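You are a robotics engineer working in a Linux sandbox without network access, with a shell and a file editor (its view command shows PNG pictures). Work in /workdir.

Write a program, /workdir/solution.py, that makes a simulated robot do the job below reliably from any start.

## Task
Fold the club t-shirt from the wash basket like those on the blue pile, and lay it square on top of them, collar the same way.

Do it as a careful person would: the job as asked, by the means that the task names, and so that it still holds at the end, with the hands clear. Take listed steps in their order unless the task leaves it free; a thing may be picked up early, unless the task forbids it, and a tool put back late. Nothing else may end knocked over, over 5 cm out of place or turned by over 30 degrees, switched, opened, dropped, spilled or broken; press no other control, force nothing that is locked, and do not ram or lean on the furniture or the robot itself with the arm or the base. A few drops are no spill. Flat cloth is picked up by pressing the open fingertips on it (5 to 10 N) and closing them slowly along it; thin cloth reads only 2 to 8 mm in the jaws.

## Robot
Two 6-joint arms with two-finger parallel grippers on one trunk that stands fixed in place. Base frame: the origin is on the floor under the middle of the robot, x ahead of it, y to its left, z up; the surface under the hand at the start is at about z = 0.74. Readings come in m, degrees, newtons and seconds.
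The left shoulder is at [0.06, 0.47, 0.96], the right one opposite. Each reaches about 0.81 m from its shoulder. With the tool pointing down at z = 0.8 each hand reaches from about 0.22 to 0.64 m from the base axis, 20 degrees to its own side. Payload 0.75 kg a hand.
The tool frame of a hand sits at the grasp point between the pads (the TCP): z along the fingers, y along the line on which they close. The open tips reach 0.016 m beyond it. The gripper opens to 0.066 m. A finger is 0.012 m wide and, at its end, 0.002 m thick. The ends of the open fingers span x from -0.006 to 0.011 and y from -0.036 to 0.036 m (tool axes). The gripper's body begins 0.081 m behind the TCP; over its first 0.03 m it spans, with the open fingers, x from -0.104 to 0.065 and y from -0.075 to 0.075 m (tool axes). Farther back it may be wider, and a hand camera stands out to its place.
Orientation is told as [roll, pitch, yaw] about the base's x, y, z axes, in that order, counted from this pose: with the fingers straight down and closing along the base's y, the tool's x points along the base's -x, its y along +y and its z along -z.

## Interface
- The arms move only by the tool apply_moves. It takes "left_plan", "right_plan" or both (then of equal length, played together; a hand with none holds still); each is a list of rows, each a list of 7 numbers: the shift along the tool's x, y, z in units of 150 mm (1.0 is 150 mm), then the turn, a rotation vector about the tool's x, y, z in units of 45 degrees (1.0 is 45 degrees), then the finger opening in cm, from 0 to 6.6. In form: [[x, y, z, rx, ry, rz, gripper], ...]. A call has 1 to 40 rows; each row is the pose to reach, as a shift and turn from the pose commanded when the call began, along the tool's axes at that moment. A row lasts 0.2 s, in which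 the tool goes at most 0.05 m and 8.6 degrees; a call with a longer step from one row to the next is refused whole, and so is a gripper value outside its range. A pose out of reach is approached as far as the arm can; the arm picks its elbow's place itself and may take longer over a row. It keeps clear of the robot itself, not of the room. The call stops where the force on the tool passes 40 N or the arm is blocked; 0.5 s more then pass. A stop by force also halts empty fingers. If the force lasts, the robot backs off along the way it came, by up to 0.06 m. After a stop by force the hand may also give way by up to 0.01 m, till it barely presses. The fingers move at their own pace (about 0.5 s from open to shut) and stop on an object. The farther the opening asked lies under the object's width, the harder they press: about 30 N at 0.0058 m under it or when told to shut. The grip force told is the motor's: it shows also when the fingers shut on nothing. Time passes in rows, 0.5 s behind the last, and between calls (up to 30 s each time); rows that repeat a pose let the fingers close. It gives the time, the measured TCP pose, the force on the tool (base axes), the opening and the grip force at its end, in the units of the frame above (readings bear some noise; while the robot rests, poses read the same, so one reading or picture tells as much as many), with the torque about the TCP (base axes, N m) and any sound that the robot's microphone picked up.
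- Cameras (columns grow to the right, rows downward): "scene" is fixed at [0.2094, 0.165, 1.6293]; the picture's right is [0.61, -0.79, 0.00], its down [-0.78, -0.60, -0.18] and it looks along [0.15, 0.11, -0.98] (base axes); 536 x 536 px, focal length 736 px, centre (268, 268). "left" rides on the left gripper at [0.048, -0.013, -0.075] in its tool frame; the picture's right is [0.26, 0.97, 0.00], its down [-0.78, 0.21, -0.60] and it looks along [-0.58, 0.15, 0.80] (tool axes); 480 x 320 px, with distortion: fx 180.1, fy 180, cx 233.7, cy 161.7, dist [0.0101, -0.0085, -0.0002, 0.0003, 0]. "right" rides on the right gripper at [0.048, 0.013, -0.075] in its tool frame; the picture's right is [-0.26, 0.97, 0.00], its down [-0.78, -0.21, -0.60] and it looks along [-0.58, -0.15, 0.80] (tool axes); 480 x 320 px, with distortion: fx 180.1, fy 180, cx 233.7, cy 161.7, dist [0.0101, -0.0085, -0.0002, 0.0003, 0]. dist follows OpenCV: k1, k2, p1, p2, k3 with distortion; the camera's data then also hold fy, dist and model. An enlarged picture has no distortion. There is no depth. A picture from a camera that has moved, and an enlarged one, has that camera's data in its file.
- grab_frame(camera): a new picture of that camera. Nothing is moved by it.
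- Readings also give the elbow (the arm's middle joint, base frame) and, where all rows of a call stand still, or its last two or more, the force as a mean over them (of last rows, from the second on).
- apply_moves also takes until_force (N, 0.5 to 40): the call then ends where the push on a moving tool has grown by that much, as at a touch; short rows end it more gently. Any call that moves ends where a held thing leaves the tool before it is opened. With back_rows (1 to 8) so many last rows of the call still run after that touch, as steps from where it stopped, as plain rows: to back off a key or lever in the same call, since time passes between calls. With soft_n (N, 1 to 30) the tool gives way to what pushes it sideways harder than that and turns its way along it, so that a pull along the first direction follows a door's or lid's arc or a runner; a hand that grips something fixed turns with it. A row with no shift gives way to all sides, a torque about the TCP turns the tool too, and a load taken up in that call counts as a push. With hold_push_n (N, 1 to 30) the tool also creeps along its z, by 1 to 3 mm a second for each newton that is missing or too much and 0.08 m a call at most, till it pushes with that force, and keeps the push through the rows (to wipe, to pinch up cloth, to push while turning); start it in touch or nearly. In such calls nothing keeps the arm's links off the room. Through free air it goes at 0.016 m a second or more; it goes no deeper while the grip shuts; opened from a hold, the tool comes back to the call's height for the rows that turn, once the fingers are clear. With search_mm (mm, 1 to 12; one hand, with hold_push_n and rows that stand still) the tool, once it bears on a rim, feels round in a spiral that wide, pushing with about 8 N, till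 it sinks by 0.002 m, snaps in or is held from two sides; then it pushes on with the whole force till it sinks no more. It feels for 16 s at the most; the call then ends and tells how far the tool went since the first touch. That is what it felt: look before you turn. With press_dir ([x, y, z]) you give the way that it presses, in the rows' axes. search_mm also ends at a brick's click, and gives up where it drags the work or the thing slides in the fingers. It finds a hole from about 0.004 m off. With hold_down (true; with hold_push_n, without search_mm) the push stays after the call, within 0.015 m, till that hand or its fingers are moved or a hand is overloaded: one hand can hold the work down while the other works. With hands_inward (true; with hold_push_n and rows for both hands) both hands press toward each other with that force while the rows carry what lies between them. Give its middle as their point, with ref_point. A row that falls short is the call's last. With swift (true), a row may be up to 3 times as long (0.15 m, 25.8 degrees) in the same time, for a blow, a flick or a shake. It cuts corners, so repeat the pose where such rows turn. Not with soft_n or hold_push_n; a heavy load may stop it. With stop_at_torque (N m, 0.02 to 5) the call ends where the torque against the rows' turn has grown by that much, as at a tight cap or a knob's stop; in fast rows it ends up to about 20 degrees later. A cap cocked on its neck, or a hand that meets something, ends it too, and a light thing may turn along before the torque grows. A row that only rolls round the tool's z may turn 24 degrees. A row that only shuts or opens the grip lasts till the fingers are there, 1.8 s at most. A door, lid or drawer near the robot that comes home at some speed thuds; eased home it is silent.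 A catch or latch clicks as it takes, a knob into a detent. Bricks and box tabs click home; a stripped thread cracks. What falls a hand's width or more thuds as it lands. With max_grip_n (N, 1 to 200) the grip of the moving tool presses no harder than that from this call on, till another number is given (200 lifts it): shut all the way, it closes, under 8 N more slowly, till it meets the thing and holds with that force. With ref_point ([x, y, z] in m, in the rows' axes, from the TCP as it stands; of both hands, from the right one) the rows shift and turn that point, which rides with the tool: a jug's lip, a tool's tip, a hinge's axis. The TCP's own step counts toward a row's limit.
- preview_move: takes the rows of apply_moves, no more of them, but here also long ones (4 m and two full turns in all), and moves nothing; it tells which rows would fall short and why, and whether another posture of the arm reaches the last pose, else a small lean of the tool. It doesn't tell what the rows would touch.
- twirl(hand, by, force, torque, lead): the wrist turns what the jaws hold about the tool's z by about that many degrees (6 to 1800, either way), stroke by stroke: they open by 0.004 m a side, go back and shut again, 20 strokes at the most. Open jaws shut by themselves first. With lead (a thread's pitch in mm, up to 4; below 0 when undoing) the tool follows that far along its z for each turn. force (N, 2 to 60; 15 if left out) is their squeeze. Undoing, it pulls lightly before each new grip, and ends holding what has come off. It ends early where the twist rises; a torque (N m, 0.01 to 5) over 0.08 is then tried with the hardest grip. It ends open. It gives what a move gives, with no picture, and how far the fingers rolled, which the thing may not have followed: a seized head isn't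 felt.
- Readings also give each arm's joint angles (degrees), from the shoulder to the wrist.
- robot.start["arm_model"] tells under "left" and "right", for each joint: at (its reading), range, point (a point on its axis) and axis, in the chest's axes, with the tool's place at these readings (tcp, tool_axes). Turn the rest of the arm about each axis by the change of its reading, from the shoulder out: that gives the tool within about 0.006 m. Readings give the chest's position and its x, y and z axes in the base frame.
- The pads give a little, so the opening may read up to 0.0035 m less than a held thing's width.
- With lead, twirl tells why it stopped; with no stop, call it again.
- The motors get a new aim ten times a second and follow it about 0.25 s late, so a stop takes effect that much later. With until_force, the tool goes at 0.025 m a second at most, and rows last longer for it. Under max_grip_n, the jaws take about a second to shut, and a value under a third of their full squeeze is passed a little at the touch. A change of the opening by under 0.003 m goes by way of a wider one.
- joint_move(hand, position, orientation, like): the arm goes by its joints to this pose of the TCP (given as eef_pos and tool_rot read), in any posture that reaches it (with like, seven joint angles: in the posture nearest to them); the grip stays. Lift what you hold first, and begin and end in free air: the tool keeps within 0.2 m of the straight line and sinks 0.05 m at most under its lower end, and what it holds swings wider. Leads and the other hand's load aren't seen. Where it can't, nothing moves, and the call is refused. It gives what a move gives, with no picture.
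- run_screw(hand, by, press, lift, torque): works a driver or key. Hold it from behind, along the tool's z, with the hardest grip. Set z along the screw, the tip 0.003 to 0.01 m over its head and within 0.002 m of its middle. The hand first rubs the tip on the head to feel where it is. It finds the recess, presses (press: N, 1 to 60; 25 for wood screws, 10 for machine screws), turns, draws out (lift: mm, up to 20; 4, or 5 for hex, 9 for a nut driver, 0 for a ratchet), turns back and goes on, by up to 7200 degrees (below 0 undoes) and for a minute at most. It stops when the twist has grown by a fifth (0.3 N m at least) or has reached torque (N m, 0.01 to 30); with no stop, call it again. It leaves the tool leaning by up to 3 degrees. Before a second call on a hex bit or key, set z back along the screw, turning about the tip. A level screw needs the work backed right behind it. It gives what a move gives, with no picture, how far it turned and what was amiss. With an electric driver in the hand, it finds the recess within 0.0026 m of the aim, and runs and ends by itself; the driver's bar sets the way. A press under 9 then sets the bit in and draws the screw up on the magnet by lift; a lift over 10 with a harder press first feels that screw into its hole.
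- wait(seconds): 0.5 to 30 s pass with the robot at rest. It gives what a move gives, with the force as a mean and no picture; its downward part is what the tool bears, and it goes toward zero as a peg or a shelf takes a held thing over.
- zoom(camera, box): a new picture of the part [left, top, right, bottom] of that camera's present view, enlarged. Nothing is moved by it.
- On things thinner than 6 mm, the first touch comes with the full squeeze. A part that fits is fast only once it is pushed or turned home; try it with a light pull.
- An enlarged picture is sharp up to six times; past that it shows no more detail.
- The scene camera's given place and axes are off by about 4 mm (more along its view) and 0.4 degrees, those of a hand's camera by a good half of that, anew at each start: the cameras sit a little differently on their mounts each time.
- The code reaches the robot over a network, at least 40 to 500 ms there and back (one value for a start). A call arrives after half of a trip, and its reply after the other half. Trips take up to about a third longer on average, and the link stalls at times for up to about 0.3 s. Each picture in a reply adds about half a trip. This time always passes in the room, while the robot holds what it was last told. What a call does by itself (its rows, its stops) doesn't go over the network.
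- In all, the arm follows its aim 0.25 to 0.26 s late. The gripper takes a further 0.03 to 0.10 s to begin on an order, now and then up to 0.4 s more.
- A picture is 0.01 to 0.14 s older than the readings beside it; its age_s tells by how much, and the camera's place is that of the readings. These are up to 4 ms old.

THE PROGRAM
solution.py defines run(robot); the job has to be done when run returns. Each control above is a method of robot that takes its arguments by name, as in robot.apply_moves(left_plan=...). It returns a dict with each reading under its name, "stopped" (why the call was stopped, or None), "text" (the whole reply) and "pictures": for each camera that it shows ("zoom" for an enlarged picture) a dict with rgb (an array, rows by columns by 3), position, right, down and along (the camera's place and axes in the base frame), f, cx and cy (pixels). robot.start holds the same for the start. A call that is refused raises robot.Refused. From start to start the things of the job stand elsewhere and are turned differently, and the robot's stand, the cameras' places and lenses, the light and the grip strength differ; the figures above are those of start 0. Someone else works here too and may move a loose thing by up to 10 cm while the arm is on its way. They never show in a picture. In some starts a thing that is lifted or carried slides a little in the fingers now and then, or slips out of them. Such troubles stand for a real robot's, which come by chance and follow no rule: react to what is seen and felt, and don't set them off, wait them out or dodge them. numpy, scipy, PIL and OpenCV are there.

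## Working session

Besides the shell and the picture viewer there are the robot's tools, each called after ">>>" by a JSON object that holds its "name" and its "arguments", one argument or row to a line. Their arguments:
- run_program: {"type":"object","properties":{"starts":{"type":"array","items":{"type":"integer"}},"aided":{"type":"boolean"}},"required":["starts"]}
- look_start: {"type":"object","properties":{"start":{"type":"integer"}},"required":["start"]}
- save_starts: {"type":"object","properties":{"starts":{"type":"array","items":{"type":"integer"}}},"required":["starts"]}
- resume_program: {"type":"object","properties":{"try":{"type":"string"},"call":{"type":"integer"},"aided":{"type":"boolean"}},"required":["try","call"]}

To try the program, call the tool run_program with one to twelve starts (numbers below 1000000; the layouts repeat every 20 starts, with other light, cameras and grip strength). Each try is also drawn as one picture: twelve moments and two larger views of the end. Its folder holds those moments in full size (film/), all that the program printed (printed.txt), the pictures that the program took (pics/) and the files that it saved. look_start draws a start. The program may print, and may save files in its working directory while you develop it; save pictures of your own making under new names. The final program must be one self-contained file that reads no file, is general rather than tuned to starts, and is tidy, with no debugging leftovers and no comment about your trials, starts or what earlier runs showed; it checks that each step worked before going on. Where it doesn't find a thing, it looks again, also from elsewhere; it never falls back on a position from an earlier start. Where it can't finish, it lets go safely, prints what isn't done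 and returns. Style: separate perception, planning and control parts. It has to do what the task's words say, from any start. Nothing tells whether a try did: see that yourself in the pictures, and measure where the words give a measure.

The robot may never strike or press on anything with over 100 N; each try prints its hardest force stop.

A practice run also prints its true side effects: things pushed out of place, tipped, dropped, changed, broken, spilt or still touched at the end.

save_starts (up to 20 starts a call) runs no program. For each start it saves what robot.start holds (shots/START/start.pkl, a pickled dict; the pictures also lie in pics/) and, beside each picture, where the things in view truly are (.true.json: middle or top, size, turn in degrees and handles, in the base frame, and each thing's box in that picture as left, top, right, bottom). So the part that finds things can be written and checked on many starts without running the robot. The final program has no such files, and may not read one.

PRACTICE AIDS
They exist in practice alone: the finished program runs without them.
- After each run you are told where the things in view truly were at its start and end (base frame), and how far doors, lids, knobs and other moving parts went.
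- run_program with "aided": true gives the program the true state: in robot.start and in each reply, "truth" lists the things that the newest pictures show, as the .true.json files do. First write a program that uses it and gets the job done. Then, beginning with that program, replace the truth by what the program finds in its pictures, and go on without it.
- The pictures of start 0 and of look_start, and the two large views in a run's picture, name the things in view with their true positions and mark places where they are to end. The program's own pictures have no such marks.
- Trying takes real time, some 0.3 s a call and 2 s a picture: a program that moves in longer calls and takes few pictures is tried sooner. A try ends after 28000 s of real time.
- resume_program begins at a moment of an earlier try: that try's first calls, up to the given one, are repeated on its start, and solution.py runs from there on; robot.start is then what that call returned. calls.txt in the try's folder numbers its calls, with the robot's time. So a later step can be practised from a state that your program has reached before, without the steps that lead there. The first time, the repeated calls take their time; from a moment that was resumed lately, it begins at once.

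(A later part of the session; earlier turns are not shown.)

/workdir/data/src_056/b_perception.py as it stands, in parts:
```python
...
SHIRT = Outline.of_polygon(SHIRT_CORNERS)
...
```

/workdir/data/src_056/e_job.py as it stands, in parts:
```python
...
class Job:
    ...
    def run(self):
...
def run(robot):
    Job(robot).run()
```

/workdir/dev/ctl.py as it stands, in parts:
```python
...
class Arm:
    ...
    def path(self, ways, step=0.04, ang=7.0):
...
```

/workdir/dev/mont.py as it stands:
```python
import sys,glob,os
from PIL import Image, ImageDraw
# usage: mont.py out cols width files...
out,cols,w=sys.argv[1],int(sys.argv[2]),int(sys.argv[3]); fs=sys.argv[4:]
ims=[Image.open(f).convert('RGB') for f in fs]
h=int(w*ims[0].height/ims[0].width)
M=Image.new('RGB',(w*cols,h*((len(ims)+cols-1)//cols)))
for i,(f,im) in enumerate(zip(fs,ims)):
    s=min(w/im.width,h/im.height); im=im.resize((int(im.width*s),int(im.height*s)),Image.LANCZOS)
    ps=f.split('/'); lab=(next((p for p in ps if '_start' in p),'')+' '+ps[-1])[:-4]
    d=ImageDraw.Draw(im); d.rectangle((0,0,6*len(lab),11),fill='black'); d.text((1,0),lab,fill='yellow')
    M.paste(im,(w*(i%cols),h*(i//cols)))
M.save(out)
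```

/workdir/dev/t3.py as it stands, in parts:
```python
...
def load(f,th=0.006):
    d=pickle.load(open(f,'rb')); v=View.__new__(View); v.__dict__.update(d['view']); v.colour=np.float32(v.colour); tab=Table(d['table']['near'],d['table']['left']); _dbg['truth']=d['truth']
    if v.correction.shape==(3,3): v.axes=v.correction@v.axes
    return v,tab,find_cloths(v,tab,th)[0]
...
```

View /tmp/b.png

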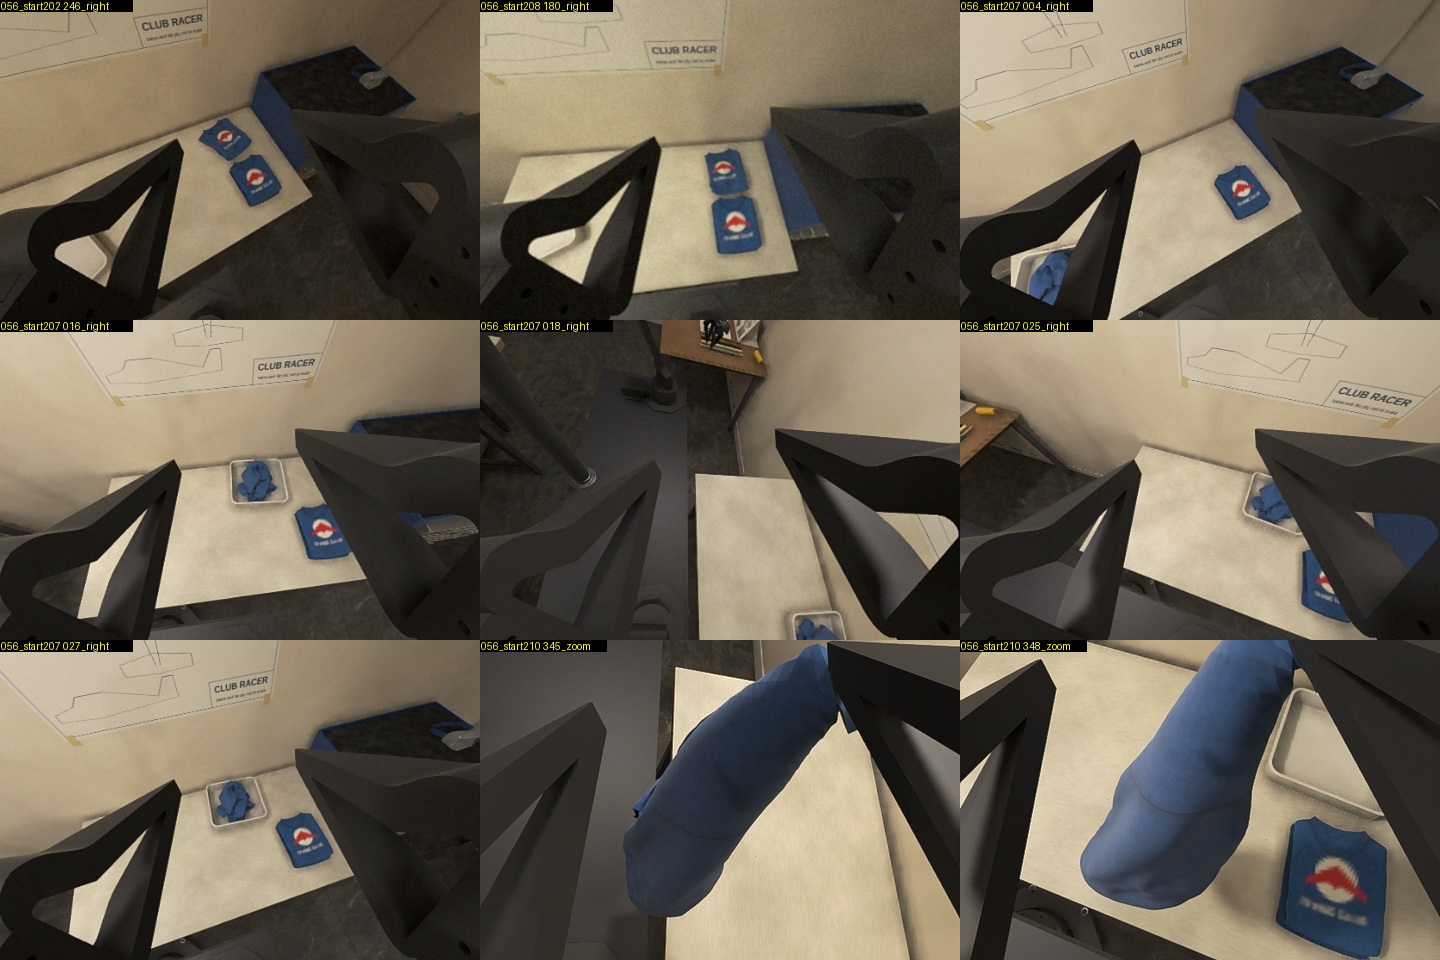

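```bash
cd /workdir && R=runs/056_start210; ls $R/d*png | tr '\n' ' ' | sed 's/runs.056_start210.//g'; echo; awk '/STEP spread/{n++} n>=9 && n<=14' $R/log.txt | grep -v register | cut -c1-140; python3 - <<'E'
import json,glob,numpy as np
for r in (202,203,208):
  fs=sorted(glob.glob(f'/workdir/runs/056_start{r}/pics/*.json')); fs=[f for f in fs if 'true' not in f]
  o=[]
  for a,b in zip(fs,fs[1:]):
    if 'zoom' in b:
        A,B=json.load(open(a)),json.load(open(b)); R=lambda d:np.array([d[k] for k in('right','down','along')])
        o.append((round(float(np.degrees(np.linalg.norm(R(A)-R(B))/2**.5)),2),A.get('age_s')))
  print(r,o)
E
```

```text
d001_pile.png d002_basket.png d003_basket.png d004_lie.png d005_close.png d006_lie.png d007_close.png d008_close.png d009_lie.png d010_close.png d011_lie.png d012_close.png d013_lie.png d014_close.png d015_close.png d016_lie.png d017_close.png d018_close.png d019_lie.png d020_close.png d021_lie.png d022_close.png d023_close.png d024_lie.png d025_close.png d026_close.png d027_lie.png d028_close.png d029_close.png d030_lie.png d031_close.png d032_lie.png d033_close.png d034_lie.png d035_close.png d036_lie.png d037_close.png d038_lie.png d039_close.png d040_lie.png d041_close.png d042_lie.png d043_close.png 
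STEP spread at 230.5
  233.3 r [ 0.109 -0.275  1.459] e[ 0 -1  1] F[-1 -1 -2] tilt 61 gap 65.9 q[ 73 -17  28   3 109 141] t2
LIE ENDS sc 0.38=0.71-0.33 sp 0.00 yaw 13 up 1 A 0.056|co 0.4 sh 0.8/0.8 sl 0.6/0.4|fl 0.4/0.0 he 0.0/0.0 TRUE [[0.39, 0.06, 0.742], [0.446,
  237.2 r [ 0.417 -0.328  0.867] e[0 1 1] F[0 0 1] tilt 0 gap 35.9 q[ 22  15 109   0  56 -76] t3
  237.2 l [0.358 0.091 0.867] e[-7  1 -9] F[-2  1  1] tilt 0 gap 35.5 q[ 52  32  83   0  67 -30] t3
  238.3 r [ 0.417 -0.328  0.797] e[-1  0  1] F[0 0 0] tilt 0 gap 35.9 q[ 22  24 112   0  45 -76] t1
  238.3 l [0.358 0.091 0.797] e[-4 -2 -4] F[ 0 -1  0] tilt 0 gap 35.5 q[ 52  38  85   0  57 -30] t1
shift right [-0.01   0.004] 0.036
shift left [-0.004 -0.004] 0.005
  239.7 r [ 0.408 -0.324  0.771] e[ 2 -2  1] F[ 0 -1  2] tilt 0 gap 35.9 q[ 22  26 114   0  40 -76] t2
  239.7 l [0.358 0.089 0.776] e[-3 -1 -2] F[ 1 -1  1] tilt 0 gap 35.5 q[ 52  41  85   0  55 -30] t2
  240.7 r [ 0.406 -0.322  0.755] e[ 3 -3  2] F[1 0 2] tilt 0 gap 35.9 q[ 23  28 114   0  38 -76] t5
  240.7 l [0.357 0.087 0.76 ] e[-3  1 -3] F[0 0 1] tilt 0 gap 35.5 q[ 52  43  85   0  53 -30] t5
  241.6 r [ 0.406 -0.322  0.752] e[ 3 -2  4] F[-1  0  6] tilt 0 gap 36.3 q[ 23  29 114   0  37 -76] t4
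  241.6 l [0.357 0.087 0.757] e[-2  1 -2] F[0 1 3] tilt 0 gap 35.5 q[ 52  43  85   0  53 -30] t4
  242.4 l [0.357 0.087 0.755] e[-2  0  1] F[0 1 6] tilt 0 gap 35.5 q[ 52  43  85   0  53 -30] t4
  244.4 r [ 0.406 -0.322  0.752] e[ 3 -1  4] F[-1  0 10] tilt 0 gap 3.3 q[ 23  29 114   0  37 -75] t13
  244.4 l [0.357 0.087 0.755] e[-3 -2  1] F[ 0  1 10] tilt 0 gap 3.0 q[ 53  43  85   0  52 -30] t13
  247.8 l [0.55 0.11 1.12] e[ -2   0 -12] F[-2  1 -2] tilt 33 gap 2.6 q[ 35  37  30   5  82 -37] t17
  247.8 r [ 0.665 -0.298  1.12 ] e[  3   1 -11] F[-4  0 -2] tilt 38 gap 3.3 q[ 14  42  23   7  80 -87] t17
  251.2 l [0.267 0.06  0.77 ] e[ 1  0 -2] F[ 0 -1  1] tilt 15 gap 2.6 q[ 62  32 106   7  28 -20] t18
  251.2 r [ 0.377 -0.35   0.77 ] e[1 3 3] F[2 0 0] tilt 15 gap 3.3 q[  12   23  123   25   38 -113] t18
  253.3 l [0.259 0.089 0.89 ] e[ -2   1 -12] F[ 1 -2  0] tilt 15 gap 49.6 q[ 61  14 109   5  44 -18] t8
  253.3 r [ 0.385 -0.379  0.89 ] e[-5  2 -8] F[ 0  0 -2] tilt 15 gap 50.0 q[   8    8  118   17   60 -108] t8
STEP spread at 253.3
  256.7 l [0.25 0.6  1.07] e[ 1  0 -4] F[2 1 0] tilt 0 gap 35.5 q[-34 -24 112   0  92  -5] t3
  256.7 r [ 0.109 -0.275  1.459] e[-1  3  2] F[-1 -1 -1] tilt 61 gap 65.9 q[ 77 -15  25   0 110 142] t3
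LIE SIDE+1 sc 0.66=0.76-0.13 sp 0.00 yaw -102 up 1 A 0.077|co 0.7 sh 0.1/0.3 sl 0.1/0.2|fl 0.1/0.9 he 0.9/0.9 TRUE [[0.316, 0.066, 0.748], [
  260.4 r [ 0.437 -0.334  0.867] e[2 2 5] F[0 0 0] tilt 0 gap 35.9 q[ 20  18 104   0  59 -55] t3
  260.4 l [ 0.526 -0.001  0.867] e[ -5   0 -10] F[-2  3  1] tilt 36 gap 35.5 q[ 39  54  48  28  54 -53] t3
  261.4 r [ 0.437 -0.334  0.797] e[2 2 3] F[0 1 1] tilt 0 gap 35.9 q[ 20  26 107   0  48 -55] t1
  261.4 l [ 0.526 -0.001  0.797] e[-3  1 -7] F[ 0 -1  1] tilt 36 gap 35.5 q[ 39  60  51  32  47 -59] t1
shift right [-0.016 -0.006] 0.012
shift left [-0.006  0.004] 0.008
  262.9 r [ 0.419 -0.342  0.769] e[1 2 4] F[ 0 -1  1] tilt 0 gap 35.9 q[ 20  27 112   0  41 -56] t3
  262.9 l [0.523 0.002 0.779] e[-4  1 -7] F[0 0 0] tilt 36 gap 35.5 q[ 39  61  53  34  44 -61] t3
  263.9 r [ 0.42  -0.342  0.751] e[0 2 4] F[-2 -1  8] tilt 0 gap 35.5 q[ 20  30 113   0  38 -56] t5
  263.9 l [0.523 0.002 0.761] e[-4  0 -5] F[-3  3  5] tilt 36 gap 35.5 q[ 39  63  52  35  43 -62] t5
  264.9 r [ 0.42  -0.342  0.751] e[4 0 4] F[2 0 6] tilt 0 gap 0.0 q[ 20  30 112   0  38 -56] t5
  264.9 l [0.523 0.002 0.761] e[-3  0 -5] F[-2  1  4] tilt 36 gap 2.2 q[ 39  63  52  35  43 -62] t5
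SETBACK a pinch came up empty
  265.7 l [0.523 0.002 0.771] e[ -4   0 -15] F[ 3 -4  1] tilt 36 gap 2.2 q[ 39  63  52  34  43 -62] t4
  267.6 l [0.523 0.002 0.891] e[ -7   1 -28] F[1 1 0] tilt 36 gap 40.3 q[ 39  53  49  28  56 -53] t7
  268.4 r [ 0.42  -0.342  0.761] e[-2 -2 -6] F[ 2  1 -2] tilt 0 gap 0.0 q[ 20  30 113   0  39 -56] t1
  270.4 r [ 0.42  -0.342  0.881] e[ -6  -3 -10] F[ 0  0 -1] tilt 0 gap 40.0 q[ 20  14 109   0  58 -56] t5
  271.2 l [0.523 0.002 0.901] e[ -7   2 -30] F[ 0 -1 -1] tilt 36 gap 40.3 q[ 39  53  48  28  57 -52] t1
  272.8 l [0.523 0.002 1.021] e[  3   3 -13] F[-2  3  0] tilt 37 gap 40.3 q[ 39  52  25  21  76 -40] t1
  273.7 r [ 0.42  -0.342  0.891] e[ -6  -2 -11] F[-1 -1 -1] tilt 0 gap 40.0 q[ 20  13 108   0  60 -56] t0
  275.3 r [ 0.42  -0.342  1.011] e[ -3   0 -12] F[-1 -1 -1] tilt 0 gap 40.0 q[ 20   6  94   0  82 -56] t1
STEP spread at 275.3
  278.3 l [0.25 0.6  1.07] e[ 5  2 -6] F[1 0 0] tilt 0 gap 36.3 q[-34 -23 112   0  92  -5] t2
  278.3 r [ 0.109 -0.275  1.459] e[1 1 1] F[-1  1  3] tilt 61 gap 65.9 q[ 72 -17  28   4 108 141] t2
LIE SIDE+1 sc 0.65=0.76-0.13 sp 0.00 yaw -102 up 1 A 0.077|co 0.6 sh 0.1/0.2 sl 0.1/0.2|fl 0.1/0.9 he 0.9/0.9 TRUE [[0.321, 0.069, 0.747], [
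  282.1 r [ 0.437 -0.327  0.867] e[ 2 -1  2] F[0 0 0] tilt 0 gap 35.9 q[ 20  18 103   0  59 -54] t2
  282.1 l [ 0.527 -0.     0.867] e[ -8  -2 -12] F[-3  2  0] tilt 36 gap 36.3 q[ 39  54  48  28  54 -53] t2
  283.1 r [ 0.437 -0.327  0.797] e[ 1 -2  2] F[0 0 0] tilt 0 gap 35.9 q[ 20  26 107   0  48 -55] t1
  283.1 l [ 0.527 -0.     0.797] e[-5 -2 -6] F[-1 -1  1] tilt 36 gap 36.3 q[ 39  60  50  32  48 -59] t1
shift right [-0.012 -0.004] 0.014
shift left [-0.006  0.006] 0.001
  284.5 r [ 0.424 -0.33   0.77 ] e[ 1 -3  4] F[ 1 -1  1] tilt 0 gap 35.9 q[ 21  28 110   0  42 -54] t2
  284.5 l [0.525 0.008 0.778] e[-4 -1 -5] F[ 0 -1  1] tilt 36 gap 36.3 q[ 38  61  53  34  45 -62] t2
  285.5 r [ 0.424 -0.329  0.75 ] e[ 0 -3  5] F[-4 -3  9] tilt 0 gap 35.9 q[ 21  30 110   0  40 -54] t5
  285.5 l [0.525 0.007 0.76 ] e[-4 -1 -3] F[0 1 5] tilt 36 gap 36.3 q[ 38  62  53  35  43 -64] t5
  287.4 r [ 0.424 -0.329  0.75 ] e[1 0 5] F[-2 -1 10] tilt 0 gap 0.0 q[ 21  30 110   0  39 -54] t10
  287.4 l [0.525 0.007 0.76 ] e[-2  0 -4] F[-1  1  4] tilt 36 gap 1.9 q[ 38  62  53  36  43 -64] t10
SETBACK a pinch came up empty
  288.2 l [0.525 0.007 0.77 ] e[ -4   0 -14] F[ 3 -2  2] tilt 36 gap 1.9 q[ 38  62  53  35  44 -64] t4
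  290.0 l [0.525 0.007 0.89 ] e[ -7   1 -28] F[ 0  0 -1] tilt 36 gap 40.0 q[ 38  53  50  29  56 -54] t9
  290.8 r [ 0.424 -0.329  0.76 ] e[-2 -1 -5] F[2 1 0] tilt 0 gap 0.0 q[ 21  30 111   0  40 -54] t5
  292.7 r [ 0.424 -0.329  0.88 ] e[ -5  -2 -11] F[ 0  0 -1] tilt 0 gap 40.0 q[ 21  16 107   0  59 -54] t7
  293.5 l [0.525 0.007 0.9  ] e[ -7   1 -30] F[ 0  0 -2] tilt 36 gap 40.0 q[ 38  52  49  28  57 -53] t1
  295.2 l [0.525 0.007 1.02 ] e[  1   3 -10] F[-2  2 -1] tilt 37 gap 40.0 q[ 38  50  28  22  74 -41] t1
  296.0 r [ 0.424 -0.329  0.89 ] e[ -5  -2 -11] F[ 0  0 -1] tilt 0 gap 40.0 q[ 21  15 106   0  61 -54] t1
  297.7 r [ 0.424 -0.329  1.01 ] e[ -1   0 -13] F[-1  0 -1] tilt 0 gap 40.0 q[ 21   8  92   0  82 -54] t1
STEP spread at 297.7
  300.7 l [0.25 0.6  1.07] e[ 4 -2 -3] F[1 0 0] tilt 0 gap 35.9 q[-34 -23 112   0  92  -4] t2
  300.7 r [ 0.109 -0.275  1.459] e[-2  1  0] F[ 0 -1 -2] tilt 61 gap 65.9 q[ 79 -18  29  -2 108 142] t2
LIE DRAG sc 0.66=0.77-0.14 sp 0.00 yaw -103 up 1 A 0.077|co 0.6 sh 0.1/0.1 sl 0.1/0.2|fl 0.1/0.9 he 0.9/0.9 TRUE [[0.321, 0.069, 0.746], [0.
  304.2 r [ 0.527 -0.004  0.868] e[  0   0 -14] F[-3 -4  0] tilt 26 gap 35.9 q[47 57 40 -9 60 21] t2
  305.2 r [ 0.527 -0.004  0.798] e[ 2  1 -5] F[0 1 1] tilt 26 gap 35.9 q[ 47  61  44 -10  51  22] t1
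shift right [-0. -0.] 0.018
  306.5 r [ 0.525 -0.005  0.778] e[ 0 -1 -5] F[1 1 1] tilt 26 gap 35.9 q[ 47  61  48 -11  47  23] t1
  307.5 r [ 0.527 -0.003  0.759] e[ 1 -1  2] F[-4 -4  8] tilt 26 gap 35.9 q[ 47  63  46 -11  46  23] t4
  308.7 r [ 0.527 -0.003  0.759] e[ 1 -1  0] F[-3 -3  6] tilt 26 gap 0.0 q[ 47  64  46 -11  47  23] t7
SETBACK a pinch came up empty
  309.6 r [ 0.527 -0.003  0.769] e[  0  -2 -10] F[3 2 3] tilt 26 gap 0.0 q[ 47  64  46 -11  47  23] t4
  311.6 r [ 0.527 -0.003  0.889] e[ -5  -2 -29] F[ 1  2 -1] tilt 26 gap 40.0 q[48 57 39 -9 63 20] t7
  312.4 r [ 0.527 -0.003  0.899] e[ -4  -1 -28] F[ 0  0 -1] tilt 26 gap 40.0 q[48 57 37 -9 65 20] t0
  314.1 r [ 0.527 -0.003  1.019] e[ -4   4 -27] F[-1  1 -2] tilt 32 gap 40.0 q[47 52 25 -6 74 17] t1
STEP spread at 314.1
  316.4 r [ 0.109 -0.275  1.459] e[-1  1  0] F[-1 -1 -4] tilt 61 gap 65.9 q[ 76 -18  30   0 108 142] t1
LIE DRAG sc 0.65=0.76-0.14 sp 0.00 yaw -101 up 1 A 0.077|co 0.7 sh 0.1/0.3 sl 0.0/0.1|fl 0.1/0.9 he 0.9/0.8 TRUE [[0.32, 0.072, 0.747], [0.4
  319.9 r [0.522 0.005 0.868] e[-2 -1 -1] F[0 0 0] tilt 26 gap 35.9 q[48 56 41 -7 60 16] t2
  320.9 r [0.522 0.005 0.798] e[-2 -1 -2] F[0 1 0] tilt 26 gap 35.9 q[48 60 46 -8 50 17] t1
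shift right [-0. -0.] 0.019
  322.1 r [0.524 0.006 0.775] e[-5 -4 -8] F[-2 -3  0] tilt 26 gap 35.9 q[48 63 45 -8 48 17] t1
  323.1 r [0.527 0.009 0.758] e[-2  0  1] F[-4 -4  6] tilt 26 gap 35.9 q[48 65 42 -8 48 17] t4
  324.2 r [0.527 0.009 0.758] e[-1 -1  0] F[-3 -4  6] tilt 26 gap 0.0 q[47 66 42 -8 48 17] t5
SETBACK a pinch came up empty
  325.0 r [0.527 0.009 0.768] e[ -2  -2 -11] F[1 0 4] tilt 26 gap 0.0 q[47 66 42 -8 49 17] t3
  326.8 r [0.527 0.009 0.888] e[ -6  -4 -30] F[-1  0 -1] tilt 26 gap 40.0 q[48 59 35 -6 64 15] t6
  327.8 r [0.527 0.009 0.898] e[ -5  -3 -30] F[-1 -1 -1] tilt 26 gap 40.0 q[48 59 33 -6 66 15] t0
  329.4 r [0.527 0.009 1.018] e[ -5   4 -30] F[-1  0 -1] tilt 34 gap 40.0 q[47 51 28 -4 70 12] t1
STEP spread at 329.4
  331.7 r [ 0.109 -0.275  1.459] e[3 1 3] F[ 0  0 -2] tilt 61 gap 65.9 q[ 68 -15  24   8 111 140] t1
LIE DRAG sc 0.66=0.76-0.13 sp 0.00 yaw -101 up 1 A 0.077|co 0.8 sh 0.1/0.3 sl 0.1/0.1|fl 0.2/0.9 he 0.9/0.9 TRUE [[0.321, 0.074, 0.747], [0.
  335.6 r [0.296 0.077 0.868] e[-1  0 -2] F[2 0 2] tilt 8 gap 35.9 q[ 64  57  34   7  86 -66] t2
  336.6 r [0.296 0.077 0.798] e[-2 -2 -2] F[0 0 1] tilt 8 gap 35.9 q[ 64  60  42   7  75 -67] t1
shift right [-0.     0.002] 0.02
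  337.8 r [0.298 0.081 0.775] e[-4 -5 -5] F[-1 -2  0] tilt 8 gap 35.9 q[ 64  64  40   7  74 -67] t2
  338.9 r [0.3   0.083 0.758] e[-4 -4 -3] F[-2 -5  4] tilt 8 gap 36.3 q[ 64  66  37   7  74 -67] t4
  340.5 r [0.3   0.083 0.758] e[-4 -2 -2] F[-2 -4  5] tilt 8 gap 3.7 q[ 64  67  36   7  75 -67] t8
  342.1 r [0.3   0.083 0.99 ] e[  3  -1 -20] F[-1 -1  0] tilt 14 gap 3.3 q[ 64  53  23   5  94 -64] t10
  346.4 r [ 0.432 -0.472  1.32 ] e[10  1 -5] F[2 0 0] tilt 30 gap 3.3 q[  0  12  22   0 117   0] t19
  351.1 r [0.352 0.11  0.77 ] e[  1 -10  -9] F[-2 -6  2] tilt 17 gap 3.3 q[ 63  66  39   0  60 -35] t24
  353.1 r [0.352 0.11  0.89 ] e[  1  -9 -28] F[-1 -1 -1] tilt 18 gap 59.9 q[ 63  61  28   0  76 -35] t11
202 [(0.02, 0.04), (0.01, 0.023), (0.15, 0.033), (0.04, 0.038), (0.13, 0.022), (0.05, 0.037), (0.05, 0.035), (0.05, 0.045), (0.04, 0.027), (0.06, 0.033), (0.15, 0.037), (0.05, 0.027), (0.07, 0.031), (0.04, 0.032), (0.03, 0.036), (0.15, 0.033)]
203 [(0.02, 0.035), (0.31, 0.016), (0.18, 0.031), (0.24, 0.035), (0.25, 0.036), (0.09, 0.019), (0.34, 0.044), (0.04, 0.034), (0.01, 0.033), (0.05, 0.043), (0.1, 0.04), (0.13, 0.02), (0.09, 0.021), (0.02, 0.045), (0.02, 0.016)]
208 [(0.03, 0.12), (0.01, 0.11), (0.1, 0.116), (0.15, 0.112), (0.02, 0.114), (0.02, 0.108), (0.02, 0.124), (0.47, 0.122), (0.03, 0.128), (0.22, 0.111), (0.06, 0.124)]
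```

```bash
cd /workdir && R=runs/056_start210; python3 dev/mont.py /tmp/a.png 6 270 $R/d00[469]_lie.png $R/d01[1369]_lie.png $R/d02[14]_lie.png $R/d02[5689]_close.png $R/d03[13]_close.png $R/d034_lie.png $R/d035_close.png $R/d036_lie.png; ls $R/pics/*png | tail -24 | xargs -n1 basename | tr '\n' ' '; python3 dev/mont.py /tmp/b.png 4 400 $(ls $R/pics/*png | tail -20 | head -12)
```

```text
311_right.png 313_right.png 314_zoom.png 317_right.png 328_right.png 329_zoom.png 330_right.png 331_zoom.png 333_right.png 334_zoom.png 336_right.png 337_zoom.png 339_right.png 340_zoom.png 342_right.png 343_zoom.png 344_right.png 345_zoom.png 347_right.png 348_zoom.png 350_right.png 353_right.png 354_zoom.png 357_right.png 
```

View /tmp/a.png

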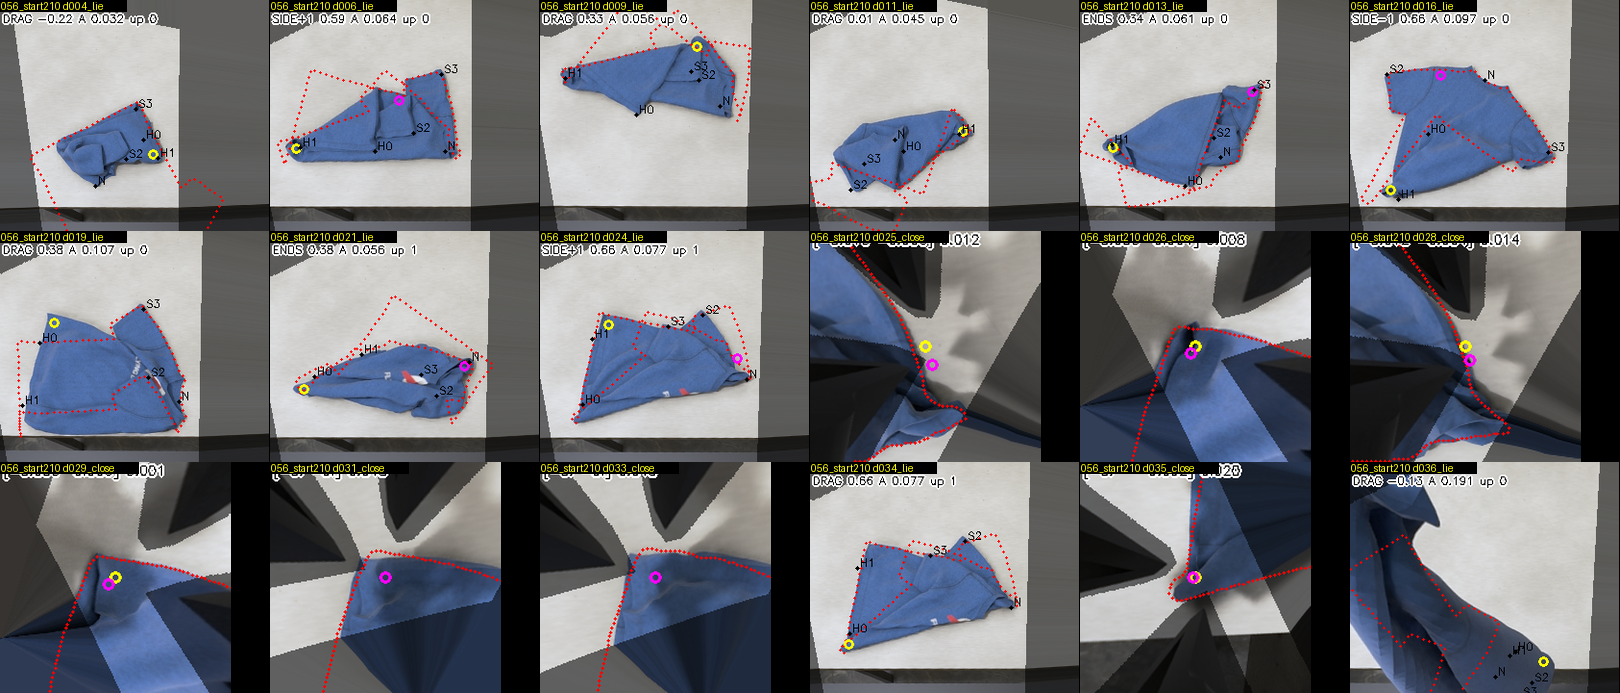

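View /tmp/b.png

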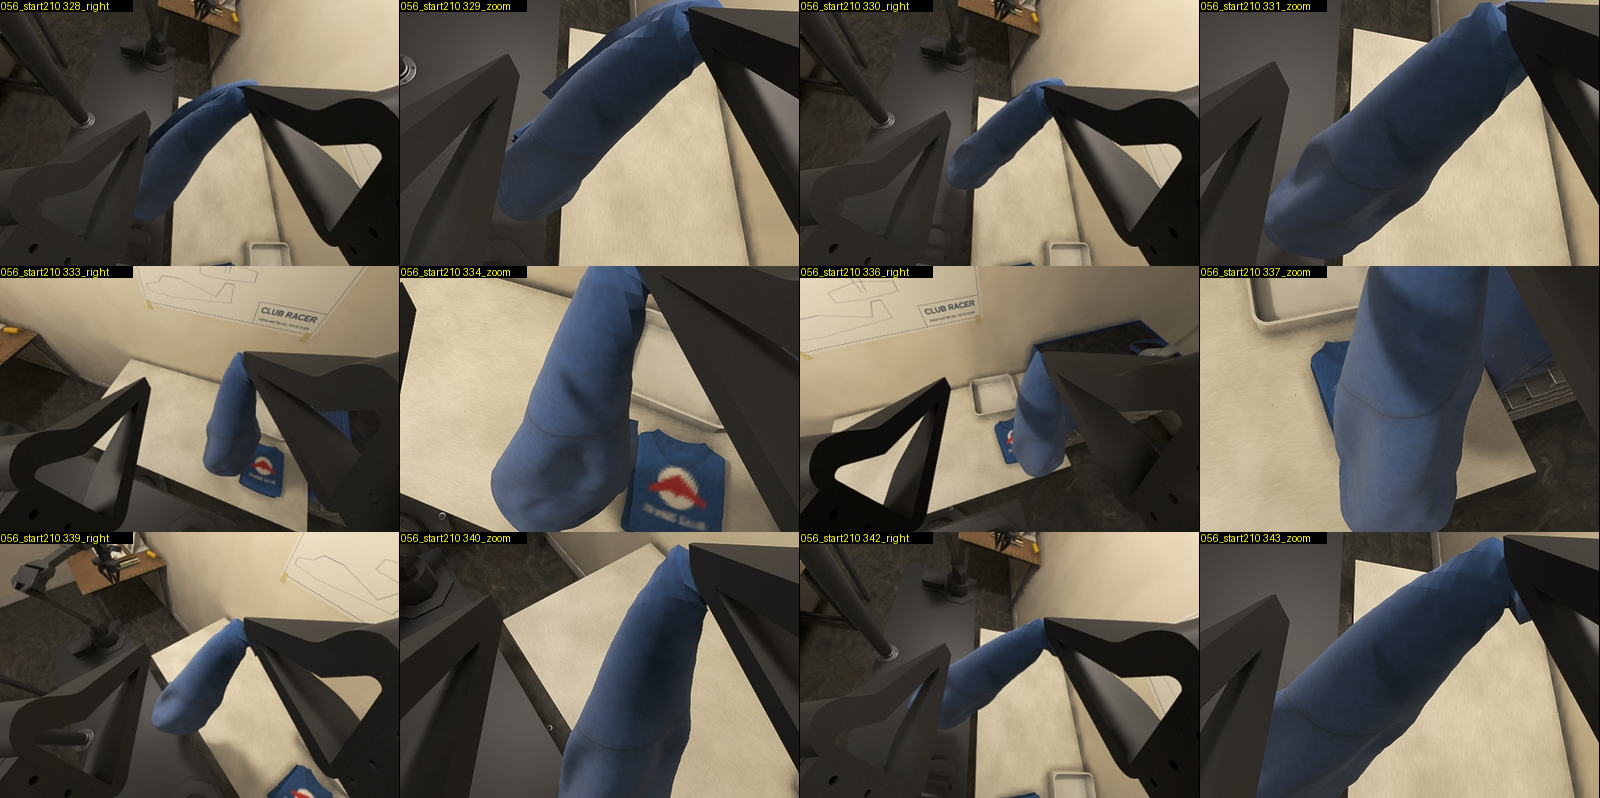

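```bash
cd /workdir
cat > dev/pairs.py <<'E'
import sys,glob,os,subprocess
fs=[]
for d in sorted(sum((glob.glob(f'/workdir/runs/{r}_*') for r in sys.argv[2:]),[])):
    L=sorted(glob.glob(d+'/d*_*.png')); L=[f for f in L if 'close' not in f]
    for a,b in zip(L,L[1:]):
        if a.endswith('lie.png') and b.endswith('strip.png'): fs+=[os.path.relpath(a,'/workdir'),os.path.relpath(b,'/workdir')]
subprocess.run(['python3','dev/mont.py',sys.argv[1],'6','280',*fs])
E
python3 dev/pairs.py /tmp/a.png 054 055 056; python3 -W ignore dev/t5.py /tmp/b.png 8 runs/04[89]*/d*_strip.pkl runs/054*/d*_strip.pkl runs/055*/d004_strip.pkl
```

```text
(no output)
```

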